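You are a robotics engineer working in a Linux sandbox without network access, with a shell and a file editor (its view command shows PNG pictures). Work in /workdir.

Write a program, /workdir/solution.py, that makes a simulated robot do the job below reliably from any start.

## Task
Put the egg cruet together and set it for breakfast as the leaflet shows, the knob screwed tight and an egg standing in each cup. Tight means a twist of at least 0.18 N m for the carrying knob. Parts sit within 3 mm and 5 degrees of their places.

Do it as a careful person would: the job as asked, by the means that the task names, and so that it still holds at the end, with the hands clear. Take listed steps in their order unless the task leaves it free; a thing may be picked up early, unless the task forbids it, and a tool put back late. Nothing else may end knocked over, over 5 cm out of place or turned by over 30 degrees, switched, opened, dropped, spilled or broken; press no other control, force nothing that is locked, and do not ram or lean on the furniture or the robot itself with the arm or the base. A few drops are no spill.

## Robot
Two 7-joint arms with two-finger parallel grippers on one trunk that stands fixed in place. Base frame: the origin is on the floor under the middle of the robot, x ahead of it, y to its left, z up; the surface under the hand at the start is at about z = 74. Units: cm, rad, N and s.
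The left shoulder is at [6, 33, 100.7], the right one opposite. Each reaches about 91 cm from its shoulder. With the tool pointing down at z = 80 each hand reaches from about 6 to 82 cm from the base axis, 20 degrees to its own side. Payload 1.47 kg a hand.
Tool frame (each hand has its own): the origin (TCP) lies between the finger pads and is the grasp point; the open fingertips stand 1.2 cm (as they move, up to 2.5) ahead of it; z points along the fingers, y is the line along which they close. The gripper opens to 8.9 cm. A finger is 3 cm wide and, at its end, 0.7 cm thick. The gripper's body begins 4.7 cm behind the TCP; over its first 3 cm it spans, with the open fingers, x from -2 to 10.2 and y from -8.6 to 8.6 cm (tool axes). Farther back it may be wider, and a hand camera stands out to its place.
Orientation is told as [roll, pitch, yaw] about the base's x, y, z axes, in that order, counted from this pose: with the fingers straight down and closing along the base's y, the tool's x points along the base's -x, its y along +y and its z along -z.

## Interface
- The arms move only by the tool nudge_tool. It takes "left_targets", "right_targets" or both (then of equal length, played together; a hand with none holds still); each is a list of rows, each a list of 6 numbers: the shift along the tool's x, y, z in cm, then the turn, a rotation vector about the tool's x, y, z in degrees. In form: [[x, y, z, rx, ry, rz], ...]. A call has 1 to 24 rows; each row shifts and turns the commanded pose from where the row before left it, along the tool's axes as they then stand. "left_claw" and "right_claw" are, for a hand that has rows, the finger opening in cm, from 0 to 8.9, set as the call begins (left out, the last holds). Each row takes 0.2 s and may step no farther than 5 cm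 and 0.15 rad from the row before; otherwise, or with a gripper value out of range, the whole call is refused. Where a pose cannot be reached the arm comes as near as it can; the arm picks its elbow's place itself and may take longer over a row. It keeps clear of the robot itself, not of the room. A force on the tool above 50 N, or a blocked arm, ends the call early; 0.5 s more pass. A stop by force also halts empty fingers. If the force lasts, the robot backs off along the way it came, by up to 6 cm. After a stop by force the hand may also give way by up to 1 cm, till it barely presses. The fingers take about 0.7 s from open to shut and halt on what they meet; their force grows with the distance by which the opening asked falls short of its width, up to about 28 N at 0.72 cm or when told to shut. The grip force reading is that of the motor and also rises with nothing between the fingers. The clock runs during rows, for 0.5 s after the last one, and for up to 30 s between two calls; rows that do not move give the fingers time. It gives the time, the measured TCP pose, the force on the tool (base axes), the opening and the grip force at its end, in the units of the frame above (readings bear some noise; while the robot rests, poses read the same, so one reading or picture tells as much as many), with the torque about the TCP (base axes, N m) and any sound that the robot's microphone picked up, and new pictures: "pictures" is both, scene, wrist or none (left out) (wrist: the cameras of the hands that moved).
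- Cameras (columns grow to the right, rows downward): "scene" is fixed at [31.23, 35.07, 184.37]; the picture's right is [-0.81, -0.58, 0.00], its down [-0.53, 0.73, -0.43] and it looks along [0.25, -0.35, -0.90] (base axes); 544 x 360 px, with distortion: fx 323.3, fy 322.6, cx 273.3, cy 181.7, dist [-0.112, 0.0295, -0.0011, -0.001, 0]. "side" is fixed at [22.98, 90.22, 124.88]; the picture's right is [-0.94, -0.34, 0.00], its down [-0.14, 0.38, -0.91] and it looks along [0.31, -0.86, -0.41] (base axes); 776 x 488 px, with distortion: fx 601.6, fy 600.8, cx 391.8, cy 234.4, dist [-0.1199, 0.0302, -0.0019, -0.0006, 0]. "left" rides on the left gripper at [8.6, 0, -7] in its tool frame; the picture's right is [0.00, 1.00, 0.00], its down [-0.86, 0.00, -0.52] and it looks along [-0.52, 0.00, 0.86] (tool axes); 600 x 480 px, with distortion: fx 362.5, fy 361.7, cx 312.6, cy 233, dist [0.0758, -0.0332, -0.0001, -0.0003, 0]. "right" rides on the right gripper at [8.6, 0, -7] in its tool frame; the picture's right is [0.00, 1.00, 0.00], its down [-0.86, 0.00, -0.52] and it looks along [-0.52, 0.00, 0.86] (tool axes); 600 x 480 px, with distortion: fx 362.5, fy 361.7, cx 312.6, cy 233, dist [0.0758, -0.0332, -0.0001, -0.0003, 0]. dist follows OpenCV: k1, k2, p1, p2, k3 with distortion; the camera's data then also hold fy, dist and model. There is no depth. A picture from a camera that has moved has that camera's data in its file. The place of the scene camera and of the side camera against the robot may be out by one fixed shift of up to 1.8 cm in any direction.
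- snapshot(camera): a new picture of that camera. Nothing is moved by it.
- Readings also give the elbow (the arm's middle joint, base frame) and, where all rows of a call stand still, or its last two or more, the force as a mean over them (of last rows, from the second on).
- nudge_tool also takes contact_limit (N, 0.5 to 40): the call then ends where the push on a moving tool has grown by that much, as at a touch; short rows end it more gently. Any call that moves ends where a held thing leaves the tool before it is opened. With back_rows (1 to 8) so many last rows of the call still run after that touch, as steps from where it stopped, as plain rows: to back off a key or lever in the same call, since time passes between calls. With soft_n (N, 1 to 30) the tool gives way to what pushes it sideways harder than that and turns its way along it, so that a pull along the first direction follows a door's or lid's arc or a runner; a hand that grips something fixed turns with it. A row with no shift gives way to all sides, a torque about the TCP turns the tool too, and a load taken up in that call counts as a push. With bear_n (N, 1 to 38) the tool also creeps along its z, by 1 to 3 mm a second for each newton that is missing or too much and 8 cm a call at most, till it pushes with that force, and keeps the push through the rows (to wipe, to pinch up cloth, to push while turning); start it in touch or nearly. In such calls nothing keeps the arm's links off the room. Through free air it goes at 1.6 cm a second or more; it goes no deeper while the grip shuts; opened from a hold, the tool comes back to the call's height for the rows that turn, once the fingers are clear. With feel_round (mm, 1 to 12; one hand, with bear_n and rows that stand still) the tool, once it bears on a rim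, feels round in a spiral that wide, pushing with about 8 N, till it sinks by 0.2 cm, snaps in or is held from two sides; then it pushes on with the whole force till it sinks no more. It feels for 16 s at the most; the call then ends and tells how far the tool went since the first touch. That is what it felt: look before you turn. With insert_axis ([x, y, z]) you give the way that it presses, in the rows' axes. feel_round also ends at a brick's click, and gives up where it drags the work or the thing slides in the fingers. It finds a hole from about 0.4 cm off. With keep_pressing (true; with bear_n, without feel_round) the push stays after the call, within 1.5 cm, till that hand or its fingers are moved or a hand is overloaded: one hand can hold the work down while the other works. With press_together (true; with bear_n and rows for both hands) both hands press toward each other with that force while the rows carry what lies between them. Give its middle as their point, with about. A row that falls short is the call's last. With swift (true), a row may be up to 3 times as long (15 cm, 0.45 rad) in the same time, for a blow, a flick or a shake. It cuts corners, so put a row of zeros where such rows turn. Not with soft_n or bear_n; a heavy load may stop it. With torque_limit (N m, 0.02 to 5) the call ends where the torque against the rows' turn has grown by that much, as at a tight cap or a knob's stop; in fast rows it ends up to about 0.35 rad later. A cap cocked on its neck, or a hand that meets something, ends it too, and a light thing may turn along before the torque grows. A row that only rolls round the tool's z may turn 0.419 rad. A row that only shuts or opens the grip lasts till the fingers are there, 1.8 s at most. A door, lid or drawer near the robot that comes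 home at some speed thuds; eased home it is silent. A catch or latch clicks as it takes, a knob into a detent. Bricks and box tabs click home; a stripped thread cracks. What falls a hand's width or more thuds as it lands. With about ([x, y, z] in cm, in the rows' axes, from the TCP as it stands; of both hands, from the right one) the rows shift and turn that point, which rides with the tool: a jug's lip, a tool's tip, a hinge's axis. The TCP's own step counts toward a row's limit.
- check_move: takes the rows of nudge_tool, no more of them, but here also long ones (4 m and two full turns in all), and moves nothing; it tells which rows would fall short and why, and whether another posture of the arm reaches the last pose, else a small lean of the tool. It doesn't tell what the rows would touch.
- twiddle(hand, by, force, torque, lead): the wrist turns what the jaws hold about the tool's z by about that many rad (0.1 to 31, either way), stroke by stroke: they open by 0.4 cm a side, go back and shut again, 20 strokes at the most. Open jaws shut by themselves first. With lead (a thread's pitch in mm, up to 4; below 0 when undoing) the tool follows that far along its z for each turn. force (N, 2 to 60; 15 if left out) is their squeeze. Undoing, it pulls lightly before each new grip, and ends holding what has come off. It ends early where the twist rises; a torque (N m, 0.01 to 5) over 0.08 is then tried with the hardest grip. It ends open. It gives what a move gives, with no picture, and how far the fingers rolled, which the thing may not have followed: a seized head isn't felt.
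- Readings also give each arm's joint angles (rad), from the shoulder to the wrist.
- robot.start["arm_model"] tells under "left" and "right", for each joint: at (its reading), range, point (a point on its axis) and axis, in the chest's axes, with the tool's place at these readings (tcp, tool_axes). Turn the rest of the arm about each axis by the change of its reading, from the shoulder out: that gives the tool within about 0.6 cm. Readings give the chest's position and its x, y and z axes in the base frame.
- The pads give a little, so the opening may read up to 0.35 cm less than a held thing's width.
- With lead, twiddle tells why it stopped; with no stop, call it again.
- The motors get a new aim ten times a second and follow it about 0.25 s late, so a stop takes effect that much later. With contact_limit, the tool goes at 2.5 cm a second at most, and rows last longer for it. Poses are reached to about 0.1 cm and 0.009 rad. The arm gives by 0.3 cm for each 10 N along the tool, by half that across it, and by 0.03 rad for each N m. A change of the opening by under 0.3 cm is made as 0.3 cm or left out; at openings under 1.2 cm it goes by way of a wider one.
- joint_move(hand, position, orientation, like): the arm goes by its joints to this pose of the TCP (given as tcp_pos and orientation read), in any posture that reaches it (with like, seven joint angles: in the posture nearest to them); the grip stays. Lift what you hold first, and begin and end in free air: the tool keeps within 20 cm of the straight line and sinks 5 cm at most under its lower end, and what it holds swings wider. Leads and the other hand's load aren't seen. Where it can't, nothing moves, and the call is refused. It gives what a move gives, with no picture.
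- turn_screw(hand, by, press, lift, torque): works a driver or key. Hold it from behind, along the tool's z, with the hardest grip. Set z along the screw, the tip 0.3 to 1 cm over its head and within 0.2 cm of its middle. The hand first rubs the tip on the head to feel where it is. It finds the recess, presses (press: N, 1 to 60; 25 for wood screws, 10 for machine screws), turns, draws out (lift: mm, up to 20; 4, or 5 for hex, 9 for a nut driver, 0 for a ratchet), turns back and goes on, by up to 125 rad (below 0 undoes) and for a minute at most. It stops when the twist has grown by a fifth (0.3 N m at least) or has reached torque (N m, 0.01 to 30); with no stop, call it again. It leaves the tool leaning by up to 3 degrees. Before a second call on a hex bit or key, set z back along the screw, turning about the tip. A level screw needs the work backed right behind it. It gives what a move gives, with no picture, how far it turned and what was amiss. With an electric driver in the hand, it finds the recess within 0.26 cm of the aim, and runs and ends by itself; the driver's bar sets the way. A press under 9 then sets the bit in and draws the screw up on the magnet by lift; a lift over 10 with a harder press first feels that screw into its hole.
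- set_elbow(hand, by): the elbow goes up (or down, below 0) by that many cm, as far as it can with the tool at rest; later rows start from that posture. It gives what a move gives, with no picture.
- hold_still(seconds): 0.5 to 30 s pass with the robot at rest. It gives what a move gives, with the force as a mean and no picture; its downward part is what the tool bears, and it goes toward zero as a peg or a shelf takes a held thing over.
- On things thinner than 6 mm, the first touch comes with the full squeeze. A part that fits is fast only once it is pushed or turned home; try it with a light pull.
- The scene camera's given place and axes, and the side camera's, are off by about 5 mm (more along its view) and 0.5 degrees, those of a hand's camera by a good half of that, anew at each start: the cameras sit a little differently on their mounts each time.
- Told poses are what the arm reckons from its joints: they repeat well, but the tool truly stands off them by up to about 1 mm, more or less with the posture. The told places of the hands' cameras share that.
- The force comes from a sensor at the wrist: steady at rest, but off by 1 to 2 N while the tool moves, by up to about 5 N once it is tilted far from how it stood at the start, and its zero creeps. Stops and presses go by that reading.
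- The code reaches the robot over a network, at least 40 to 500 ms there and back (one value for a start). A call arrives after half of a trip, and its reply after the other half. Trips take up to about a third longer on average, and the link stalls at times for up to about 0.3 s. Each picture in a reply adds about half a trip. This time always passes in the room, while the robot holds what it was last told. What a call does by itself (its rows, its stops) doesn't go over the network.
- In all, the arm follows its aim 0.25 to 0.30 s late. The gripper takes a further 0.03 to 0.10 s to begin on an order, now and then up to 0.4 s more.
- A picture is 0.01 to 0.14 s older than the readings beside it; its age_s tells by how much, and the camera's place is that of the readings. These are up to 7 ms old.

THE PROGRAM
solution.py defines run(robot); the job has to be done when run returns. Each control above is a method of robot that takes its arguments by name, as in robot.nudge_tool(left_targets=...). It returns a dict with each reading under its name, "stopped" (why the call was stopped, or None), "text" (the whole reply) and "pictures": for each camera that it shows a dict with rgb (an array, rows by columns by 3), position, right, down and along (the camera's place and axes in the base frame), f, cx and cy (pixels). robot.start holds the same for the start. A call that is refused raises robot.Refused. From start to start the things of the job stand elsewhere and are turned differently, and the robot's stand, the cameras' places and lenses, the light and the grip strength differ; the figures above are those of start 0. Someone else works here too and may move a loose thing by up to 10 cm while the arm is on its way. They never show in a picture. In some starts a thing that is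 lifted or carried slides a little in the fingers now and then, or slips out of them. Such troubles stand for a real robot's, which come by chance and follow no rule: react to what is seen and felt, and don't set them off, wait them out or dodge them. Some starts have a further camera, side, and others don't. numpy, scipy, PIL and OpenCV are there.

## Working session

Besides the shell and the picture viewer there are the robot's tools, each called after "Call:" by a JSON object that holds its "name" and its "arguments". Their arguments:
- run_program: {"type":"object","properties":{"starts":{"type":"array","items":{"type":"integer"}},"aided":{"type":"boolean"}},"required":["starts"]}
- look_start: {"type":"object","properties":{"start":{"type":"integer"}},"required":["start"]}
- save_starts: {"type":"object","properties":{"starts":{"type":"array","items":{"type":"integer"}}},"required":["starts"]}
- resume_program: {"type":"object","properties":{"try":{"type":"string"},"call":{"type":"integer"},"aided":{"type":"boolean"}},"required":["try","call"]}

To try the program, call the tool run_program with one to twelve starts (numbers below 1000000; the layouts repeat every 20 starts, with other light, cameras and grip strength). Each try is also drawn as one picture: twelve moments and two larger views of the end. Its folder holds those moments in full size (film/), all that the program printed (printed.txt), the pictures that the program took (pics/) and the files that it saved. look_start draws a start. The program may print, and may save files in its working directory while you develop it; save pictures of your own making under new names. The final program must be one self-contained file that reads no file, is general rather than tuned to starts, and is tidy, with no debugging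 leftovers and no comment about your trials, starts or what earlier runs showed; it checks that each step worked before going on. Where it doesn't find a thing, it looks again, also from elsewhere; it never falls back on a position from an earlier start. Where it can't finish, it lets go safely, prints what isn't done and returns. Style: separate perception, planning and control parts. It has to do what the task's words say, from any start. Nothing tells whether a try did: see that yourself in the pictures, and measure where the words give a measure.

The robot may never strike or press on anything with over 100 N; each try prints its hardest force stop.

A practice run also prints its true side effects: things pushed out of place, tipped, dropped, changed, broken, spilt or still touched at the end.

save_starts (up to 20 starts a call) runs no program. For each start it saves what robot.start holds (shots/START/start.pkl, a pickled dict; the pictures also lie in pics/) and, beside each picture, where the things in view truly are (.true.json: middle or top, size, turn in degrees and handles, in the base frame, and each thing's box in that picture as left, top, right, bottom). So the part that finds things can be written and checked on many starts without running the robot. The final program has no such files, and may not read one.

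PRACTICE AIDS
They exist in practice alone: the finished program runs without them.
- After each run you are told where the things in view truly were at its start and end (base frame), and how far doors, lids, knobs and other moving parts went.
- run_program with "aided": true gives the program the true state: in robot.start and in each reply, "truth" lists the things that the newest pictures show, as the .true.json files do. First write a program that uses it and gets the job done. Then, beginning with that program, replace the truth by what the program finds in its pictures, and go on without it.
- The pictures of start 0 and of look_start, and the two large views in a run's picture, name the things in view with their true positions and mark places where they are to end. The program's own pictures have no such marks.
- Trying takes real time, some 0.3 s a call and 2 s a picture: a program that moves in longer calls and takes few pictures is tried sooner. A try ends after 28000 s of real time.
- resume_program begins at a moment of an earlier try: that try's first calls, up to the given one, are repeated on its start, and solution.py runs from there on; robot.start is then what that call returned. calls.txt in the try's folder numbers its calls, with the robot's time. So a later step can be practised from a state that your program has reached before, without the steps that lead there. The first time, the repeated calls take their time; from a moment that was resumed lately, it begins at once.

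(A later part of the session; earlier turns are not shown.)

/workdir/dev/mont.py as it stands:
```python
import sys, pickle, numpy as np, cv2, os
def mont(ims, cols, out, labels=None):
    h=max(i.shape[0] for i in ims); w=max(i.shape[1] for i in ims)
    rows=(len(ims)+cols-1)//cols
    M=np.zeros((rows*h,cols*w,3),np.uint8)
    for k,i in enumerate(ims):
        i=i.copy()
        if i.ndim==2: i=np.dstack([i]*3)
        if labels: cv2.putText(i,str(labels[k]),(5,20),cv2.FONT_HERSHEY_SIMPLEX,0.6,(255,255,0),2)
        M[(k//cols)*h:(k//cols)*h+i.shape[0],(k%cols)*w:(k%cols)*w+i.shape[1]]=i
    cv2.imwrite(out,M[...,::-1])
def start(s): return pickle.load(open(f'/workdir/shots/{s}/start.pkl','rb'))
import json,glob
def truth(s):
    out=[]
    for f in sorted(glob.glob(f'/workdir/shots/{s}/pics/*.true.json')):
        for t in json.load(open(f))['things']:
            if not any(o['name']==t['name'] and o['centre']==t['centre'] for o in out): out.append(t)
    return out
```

View /workdir/tmp/s0.png

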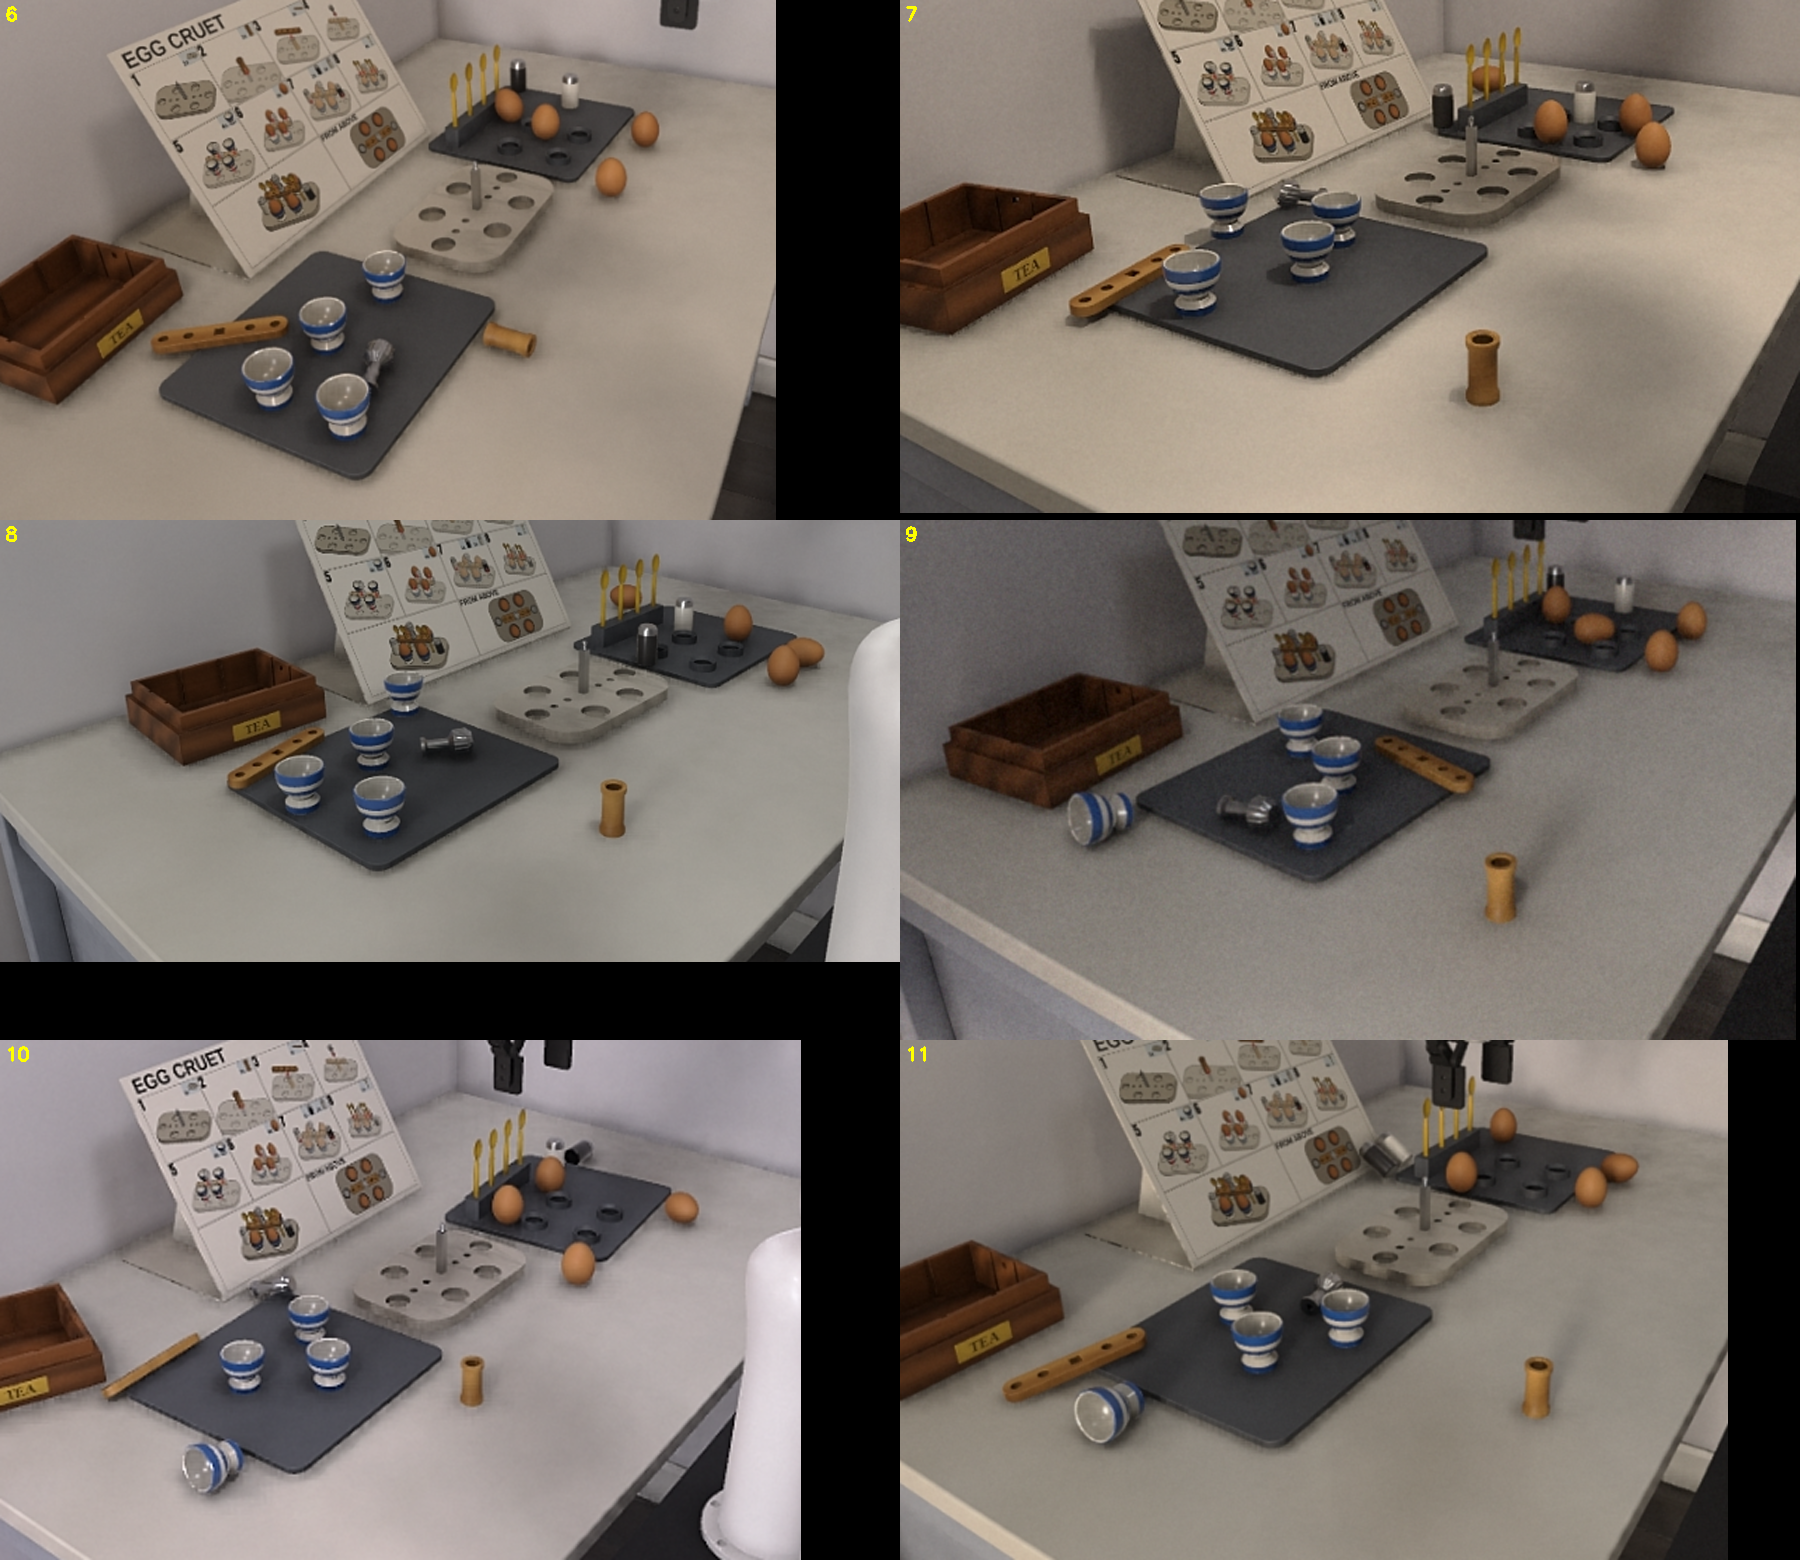

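View /workdir/tmp/s1.png

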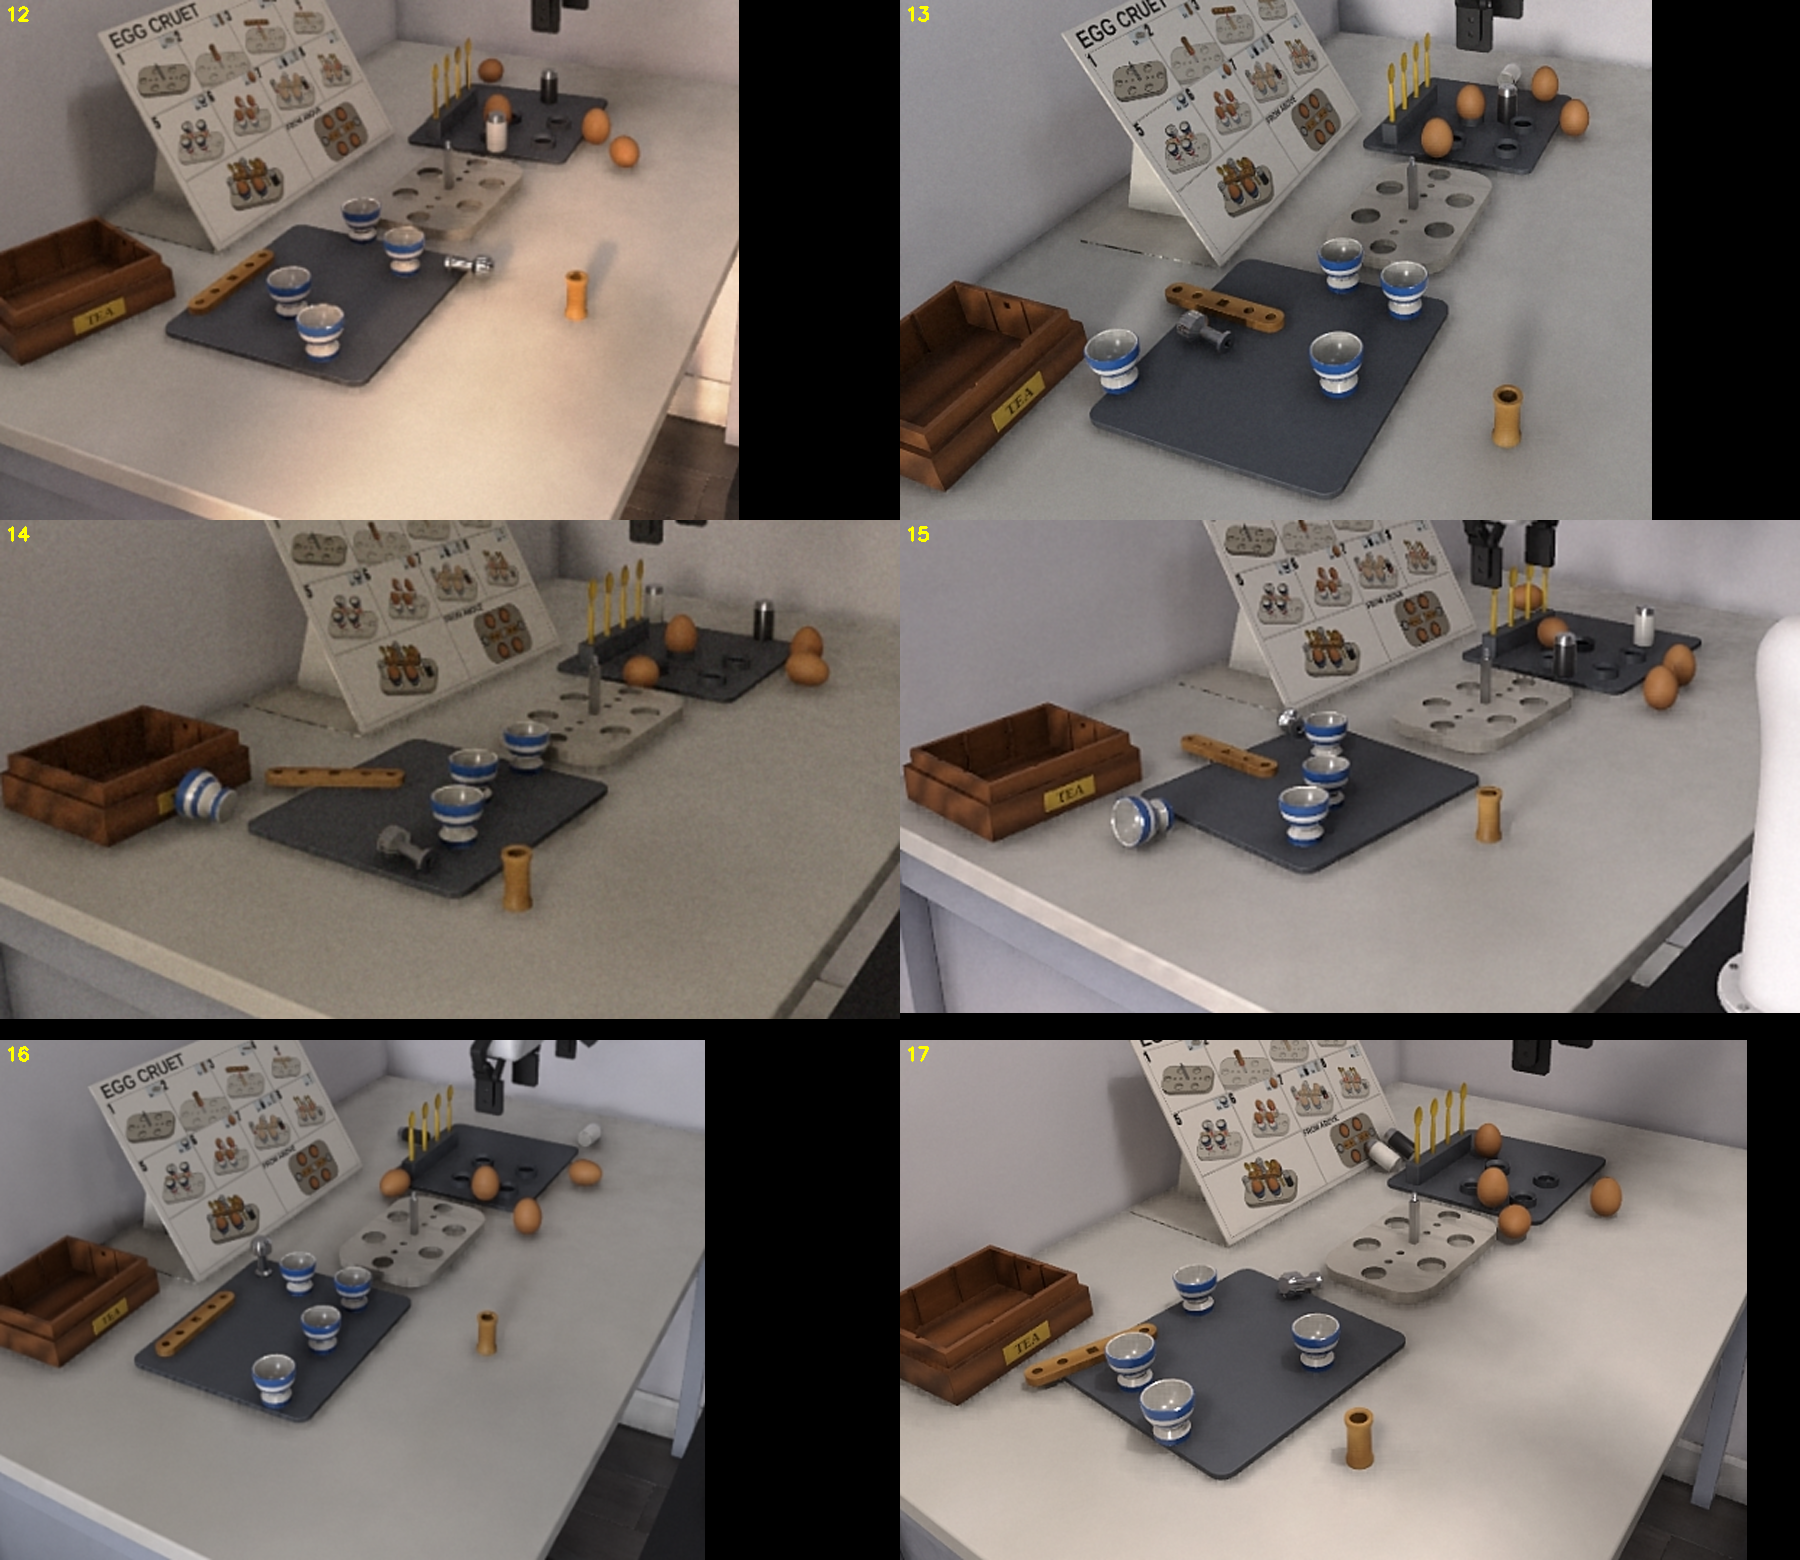

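```bash
cd /workdir; cat > dev/xlib.py <<'E'
import numpy as np, pickle, os, time
from scipy.spatial.transform import Rotation as Rot
R0=np.diag([-1.,1.,-1.])
def rot(o): return Rot.from_euler('xyz',o).as_matrix()@R0
def rpy(r=0,p=0,y=0): return rot(np.radians([r,p,y]))
class Arm:
    def __init__(s,robot,h):
        s.r=robot;s.h=h;s.last=robot.start;s.sync()
    def sync(s):
        s.p=np.array(s.last[s.h+'_tcp_pos']);s.R=rot(s.last[s.h+'_orientation'])
    def rows(s,p,R,step=4.5,turn=0.14):
        p=np.array(p,float)
        rv=Rot.from_matrix(s.R.T@R).as_rotvec()
        n=int(max(1,np.ceil(np.linalg.norm(p-s.p)/step),np.ceil(np.linalg.norm(rv)/turn)))
        out=[];Rc=s.R
        for i in range(n):
            out.append([*(Rc.T@(p-s.p)/n),*np.degrees(rv/n)])
            Rc=Rc@Rot.from_rotvec(rv/n).as_matrix()
        return [[float(v) for v in r] for r in out]
    def go(s,p,R=None,claw=None,pic=None,step=4.5,**kw):
        R=s.R if R is None else R
        rows=s.rows(p,R,step)
        for k in range(0,len(rows),24):
            a={s.h+'_targets':rows[k:k+24],**kw}
            if claw is not None: a[s.h+'_claw']=claw
            if pic and k+24>=len(rows): a['pictures']=pic
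            s.last=s.r.nudge_tool(**a)
        s.p=np.array(p,float);s.R=R
        e=np.array(s.last[s.h+'_tcp_pos'])-s.p
        er=Rot.from_matrix(rot(s.last[s.h+'_orientation'])@R.T).as_rotvec()
        print(s.h,'go',np.round(p,2),'err',e.round(2),np.degrees(er).round(2),'stop',s.last['stopped'],'t',s.last['clock'],'w',s.last[s.h+'_gripper_width'],'F',s.last[s.h+'_force'])
        if s.last['stopped']: s.sync()
        return s.last
    def look(s,target,dist,R,claw=None):
        along=R@np.array([-0.5185,0,0.8551]); cam=np.array(target)-along*dist
        p=cam-R@np.array([8.6,0,-7])
        return s.go(p,R,claw=claw,pic='wrist')
E
cat > solution.py <<'E'
import sys,os
print(os.getcwd(), os.listdir('.'), os.path.exists('/workdir/dev/xlib.py'))
E
cat dev/xlib.py >> solution.py; cat >> solution.py <<'E'
def run(robot):
    print(os.getcwd(), os.listdir('.'), os.path.exists('/workdir/dev/xlib.py'), os.cpu_count())
    L=Arm(robot,'left');R=Arm(robot,'right')
    r=R.go([35,-35,103],rpy());print(r['text'])
    for y in (12,-2):
      for z,x in ((92,88),(82,83)):
        r=L.look([x,y,z],24,rpy(0,-25,0))
    print(r['text'])
    L.go([50,5,103],rpy())
    L.look([62,2,76],24,rpy(0,20,0))
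    L.look([62,2,78],22,rpy(0,-20,0))
    L.go([50,5,100],rpy())
    L.look([74,19,76],20,rpy(0,0,0))
    L.look([76,34,76],20,rpy(0,0,0))
    L.look([56.7,19.5,77],20,rpy(0,-25,0))
    L.go([35,23,100],rpy())
    L.look([42.5,23.5,76],20,rpy(0,0,0))
    L.go([35,23,100],rpy())
    R.look([74.4,-21,81],24,rpy(0,-30,0))
    R.look([62,-24,78],20,rpy(0,-10,0))
E
```

```text
(no output)
```

Call:
{"name": "run_program", "arguments": {"starts": [0]}}

```text
start 0: the program ran to its end; ended at 34 s after 17 calls; force stops 0; side effects: none; picture: runs/002_start0/film.png
truly, at the start (base frame, cm): wooden column middle [42.5, 23.5, 76.4], turned 20.0 degrees; spoon bar middle [76.3, 34.1, 75.4], turned -91.0 degrees; egg cup middle [60.5, 43.8, 77.1], turned 67.0 degrees; boiled egg middle [51.4, -15.0, 76.8], turned 69.0 degrees; egg cup middle [66.2, 29.8, 77.1], turned 142.0 degrees; boiled egg middle [48.1, -34.1, 76.8], turned 81.0 degrees; egg cup middle [67.4, 39.3, 77.1], turned -91.0 degrees; boiled egg middle [65.9, -16.0, 77.9], turned -90.0 degrees; egg cup middle [56.7, 19.5, 77.1], turned 77.0 degrees; boiled egg middle [74.2, -44.5, 76.2], turned 63.0 degrees; egg spoon middle [74.4, -14.5, 80.7], turned -90.0 degrees; egg spoon middle [74.4, -19.0, 80.7], turned -90.0 degrees; egg spoon middle [74.4, -23.5, 80.7], turned -90.0 degrees; egg spoon middle [74.4, -28.0, 80.7], turned -90.0 degrees; salt pot middle [68.1, -34.3, 77.7], turned -20.0 degrees; pepper pot middle [62.3, -23.5, 77.7], turned 13.0 degrees
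truly, at the end (base frame, cm): wooden column middle [42.5, 23.5, 76.4], turned 20.0 degrees; spoon bar middle [76.3, 34.1, 75.4], turned -91.0 degrees; egg cup middle [60.5, 43.8, 77.1], turned 67.0 degrees; boiled egg middle [51.4, -15.0, 76.8], turned 69.0 degrees; egg cup middle [66.2, 29.8, 77.1], turned 142.0 degrees; boiled egg middle [48.1, -34.1, 76.8], turned 81.0 degrees; egg cup middle [67.4, 39.3, 77.1], turned -91.0 degrees; boiled egg middle [65.9, -16.0, 77.9], turned -90.0 degrees; egg cup middle [56.7, 19.5, 77.1], turned 77.0 degrees; boiled egg middle [74.2, -44.5, 76.2], turned 63.0 degrees; egg spoon middle [74.4, -14.5, 80.7], turned -90.0 degrees; egg spoon middle [74.4, -19.0, 80.7], turned -90.0 degrees; egg spoon middle [74.4, -23.5, 80.7], turned -90.0 degrees; egg spoon middle [74.4, -28.0, 80.7], turned -90.0 degrees; salt pot middle [68.1, -34.3, 77.7], turned -20.0 degrees; pepper pot middle [62.3, -23.5, 77.7], turned 13.0 degrees
 78.8   -2.   102.63] err [-1.18  3.14 -2.28] [-0.21  0.19 -0.21] stop None t 8.0 w 8.88 F [-0.8, -0.8, -0.4]
left go [73.8  -2.   92.63] err [-1.23  3.13 -2.31] [-0.16  0.02 -0.13] stop None t 9.6 w 8.88 F [-0.8, -0.6, -0.2]
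clock: 9.6
left_tcp_pos: [72.57, 1.13, 90.32]
left_orientation: [-0.003, -0.436, -0.001]
left_force: [-0.8, -0.6, -0.2]
left_ft_torque: [0.1, -0.11, 0.08]
left_gripper_width: 8.88
left_grip_force: 0.1
left_joint angles: [0.695, 0.752, -0.293, 1.319, -0.012, 0.703, -2.621]
left_elbow: [25.2, 19.01, 118.6]
right_tcp_pos: [39.47, -24.82, 103.18]
right_orientation: [-0.005, -0.005, 0.011]
right_force: [0.2, 0.3, -0.1]
right_ft_torque: [-0.04, 0.02, -0.01]
right_gripper_width: 8.88
right_grip_force: 0.0
right_joint angles: [1.271, -0.71, -0.768, 2.269, -0.482, 1.44, -2.447]
right_elbow: [4.73, -49.6, 125.42]
left joints allow a turn about the tool's z of: [0.698, -6.109]
the right forearm leant on something, up to 25 N
chest position: [0.01, 0.06, 100.71]
chest axes: [[1.0, 0.0, -0.0001], [0.0, 1.0, -0.0007], [0.0001, 0.0007, 1.0]]
hardest press of base, trunk or arm so far: 47 N
stops so far: 1
left go [ 50   5 103] err [-1.16  3.19 -2.37] [ 0.11 -0.4  -0.29] stop None t 11.5 w 8.88 F [0.0, -0.3, -0.3]
left go [63.01  2.   90.02] err [-1.17  3.19 -2.29] [-0.22 -0.   -0.15] stop None t 14.1 w 8.88 F [0.5, 0.2, 0.1]
left go [55.32  2.   88.14] err [-1.21  3.22 -2.34] [ 0.11  0.12 -0.36] stop None t 16.6 w 8.88 F [-0.7, -0.6, -0.2]
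left go [ 50   5 100] err [-1.19  3.19 -2.27] [-0.12 -0.34 -0.29] stop None t 17.9 w 8.88 F [0.0, -0.1, 0.0]
left go [72.23 19.   86.1 ] err [-1.11  3.12 -2.31] [ 0.    0.   -0.23] stop None t 20.7 w 8.88 F [0.0, -0.3, -0.2]
left go [74.23 34.   86.1 ] err [-1.13  3.02 -2.39] [-0.   -0.11 -0.23] stop None t 23.0 w 8.88 F [0.1, -0.1, 0.0]
left go [50.83 19.5  85.41] err [-1.02  3.25 -2.36] [0.05 0.08 0.02] stop None t 25.8 w 8.88 F [-0.9, -0.9, -0.2]
left go [ 35  23 100] err [-1.08  3.28 -2.37] [-0.12 -0.11 -0.52] stop None t 27.7 w 8.88 F [0.0, -0.3, -0.3]
left go [40.73 23.5  86.1 ] err [-1.07  3.31 -2.35] [ 0.    0.29 -0.11] stop None t 29.1 w 8.88 F [0.0, -0.1, -0.4]
left go [ 35  23 100] err [-1.1   3.29 -2.39] [ 0.   -0.23  0.  ] stop None t 30.6 w 8.88 F [-0.1, -0.2, 0.0]
right go [ 64.31 -21.    90.79] err [-0.04 -0.42 -0.11] [ 0.1   0.38 -0.06] stop None t 32.9 w 8.88 F [0.2, -0.2, -0.2]
right go [ 58.5  -24.    87.64] err [-0.11 -0.29 -0.11] [-0.   -0.2  -0.29] stop None t 34.1 w 8.88 F [0.0, 0.7, -0.2]
```

```bash
cd /workdir; ls runs runs/002_start0 runs/002_start0/pics; head -50 runs/002_start0/printed.txt | cut -c1-300; head -c 1500 runs/002_start0/calls.txt
```

```text
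runs:
002_start0

runs/002_start0:
calls.txt
film
film.png
pics
printed.txt
solution.py

runs/002_start0/pics:
000_left.json
000_left.png
000_right.json
000_right.png
000_scene.json
000_scene.png
000_side.json
000_side.png
002_left.json
002_left.png
003_left.json
003_left.png
005_left.json
005_left.png
006_left.json
006_left.png
009_left.json
009_left.png
010_left.json
010_left.png
013_left.json
013_left.png
014_left.json
014_left.png
016_left.json
016_left.png
018_left.json
018_left.png
021_right.json
021_right.png
022_right.json
022_right.png
/workdir/runs/002_start0 ['.link', 'solution.py', 'printed.txt', 'pics'] True
/workdir/runs/002_start0 ['.link', 'solution.py', 'printed.txt', 'pics'] True 2
right go [ 35 -35 103] err [ 4.46 10.23  0.22] [-0.28 -0.4   0.69] stop stopped in row 3 (right hand): the arm was blocked (forearm on something outside); the commanded pose is now the measured one t 1.2 w 8.88 F [0.3, 0.5, 0.3]
clock: 1.2
left_tcp_pos: [44.51, 12.69, 106.0]
left_orientation: [0.0, 0.0, -0.002]
left_force: [-0.1, 0.2, -0.2]
left_ft_torque: [-0.02, -0.01, 0.01]
left_gripper_width: 8.88
left_grip_force: 0.1
left_joint angles: [0.717, -0.152, -0.211, 1.936, -0.033, 1.356, -2.625]
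left_elbow: [7.22, 33.41, 130.39]
right_tcp_pos: [39.46, -24.77, 103.22]
right_orientation: [-0.005, -0.007, 0.012]
right_force: [0.3, 0.5, 0.3]
right_ft_torque: [-0.06, 0.04, -0.01]
right_gripper_width: 8.88
right_grip_force: 0.1
right_joint angles: [1.271, -0.714, -0.766, 2.271, -0.483, 1.442, -2.447]
right_elbow: [4.7, -49.71, 125.3]
right joints allow a turn about the tool's z of: [6.109, -1.396]
the right forearm leant on something, up to 47 N
chest position: [0.02, 0.12, 100.69]
chest axes: [[1.0, 0.0, -0.0004], [0.0, 1.0, -0.0012], [0.0004, 0.0012, 1.0]]
hardest press of base, trunk or arm so far: 47 N
stops so far: 1
stopped in row 3 (right hand): the arm was blocked (forearm on something outside); the commanded pose is now the measured one
left go [ 78.8   12.   102.63] err [ 0.02 -0.21  0.17] [-0.26  0.02 -0.24] stop None t 4.2 w 8.88 F [-0.9, -0.8, -0.3]
left go [73.8  12.   92.63] err [ 0.07 -0.12  0.1 ] [-0.26  0.02 -0.24] stop None t 6.3 w 8.88 F [-1.0, -0.7, -0.4]
left go [ 78.8   -2.   102.63] err [-1.18  3.14 -2.28] [-0.21  0.19 -0.21] stop None t 8.0 w 8.88 F [-0.8, -0.8, -0.4]
left go [73.8  -2.   92.63] err [-1.23  3.13 -2.31] [-0.16  0.02 -0.13] stop None t 9.6 w 8.88 F [-0.8, -0.6, -0.2]
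clock: 9.6
left_tcp_pos: [72.57, 1.13, 90.32]
left_orientation: [-0.003, -0.436, -0.001]
left_force: [-0.8, -0.6, -0.2]
left_ft_torque: [0.1, -0.11, 0.08]
left_gripper_width: 8.88
left_grip_force: 0.1
left_joint angles: [0.695, 0.752, -0.293, 1.319, -0.012, 0.703, -2.621]
left_elbow: [25.2, 19.01, 118.6]
right_tcp_pos: [39.47, -24.82, 103.18]
right_orientation: [-0.005, -0.005, 0.011]
right_force: [0.2, 0.3, -0.1]
right_ft_torque: [-0.04, 0.02, -0.01]
right_gripper_width: 8.88
right_grip_force: 0.0
right_joint angles: [1.271, -0.71, -0.768, 2.269, -0.482, 1.44, -2.447]
right_elbow: [4.73, -49.6, 125.42]
left joints allow a turn about the tool's z of: [0.698, -6.109]
the right forearm leant on something, up to 25 N
1 1.2 s nudge_tool
2 4.2 s nudge_tool
3 6.3 s nudge_tool
4 8.0 s nudge_tool
5 9.6 s nudge_tool
6 11.5 s nudge_tool
7 14.1 s nudge_tool
8 16.6 s nudge_tool
9 17.9 s nudge_tool
10 20.7 s nudge_tool
11 23.0 s nudge_tool
12 25.8 s nudge_tool
13 27.7 s nudge_tool
14 29.1 s nudge_tool
15 30.6 s nudge_tool
16 32.9 s nudge_tool
17 34.1 s nudge_tool
```

```bash
cd /workdir/dev; cat >> mont.py <<'E'
def load(f):
    p=json.load(open(f.replace('.png','.json')))
    p={k:(np.array(v) if isinstance(v,list) else v) for k,v in p.items()}
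    p['rgb']=cv2.imread(f)[...,::-1].copy(); return p
E
python3 -c "
from mont import *
fs=sorted(glob.glob('../runs/002_start0/pics/0*_*.png'))[4:]
ims=[load(f)['rgb'][::-1,::-1] for f in fs]
mont([cv2.resize(i,None,fx=1.5,fy=1.5,interpolation=cv2.INTER_CUBIC) for i in ims[:4]],2,'../tmp/a.png')
mont(ims[4:],4,'../tmp/b.png')
"
```

```text
(no output)
```

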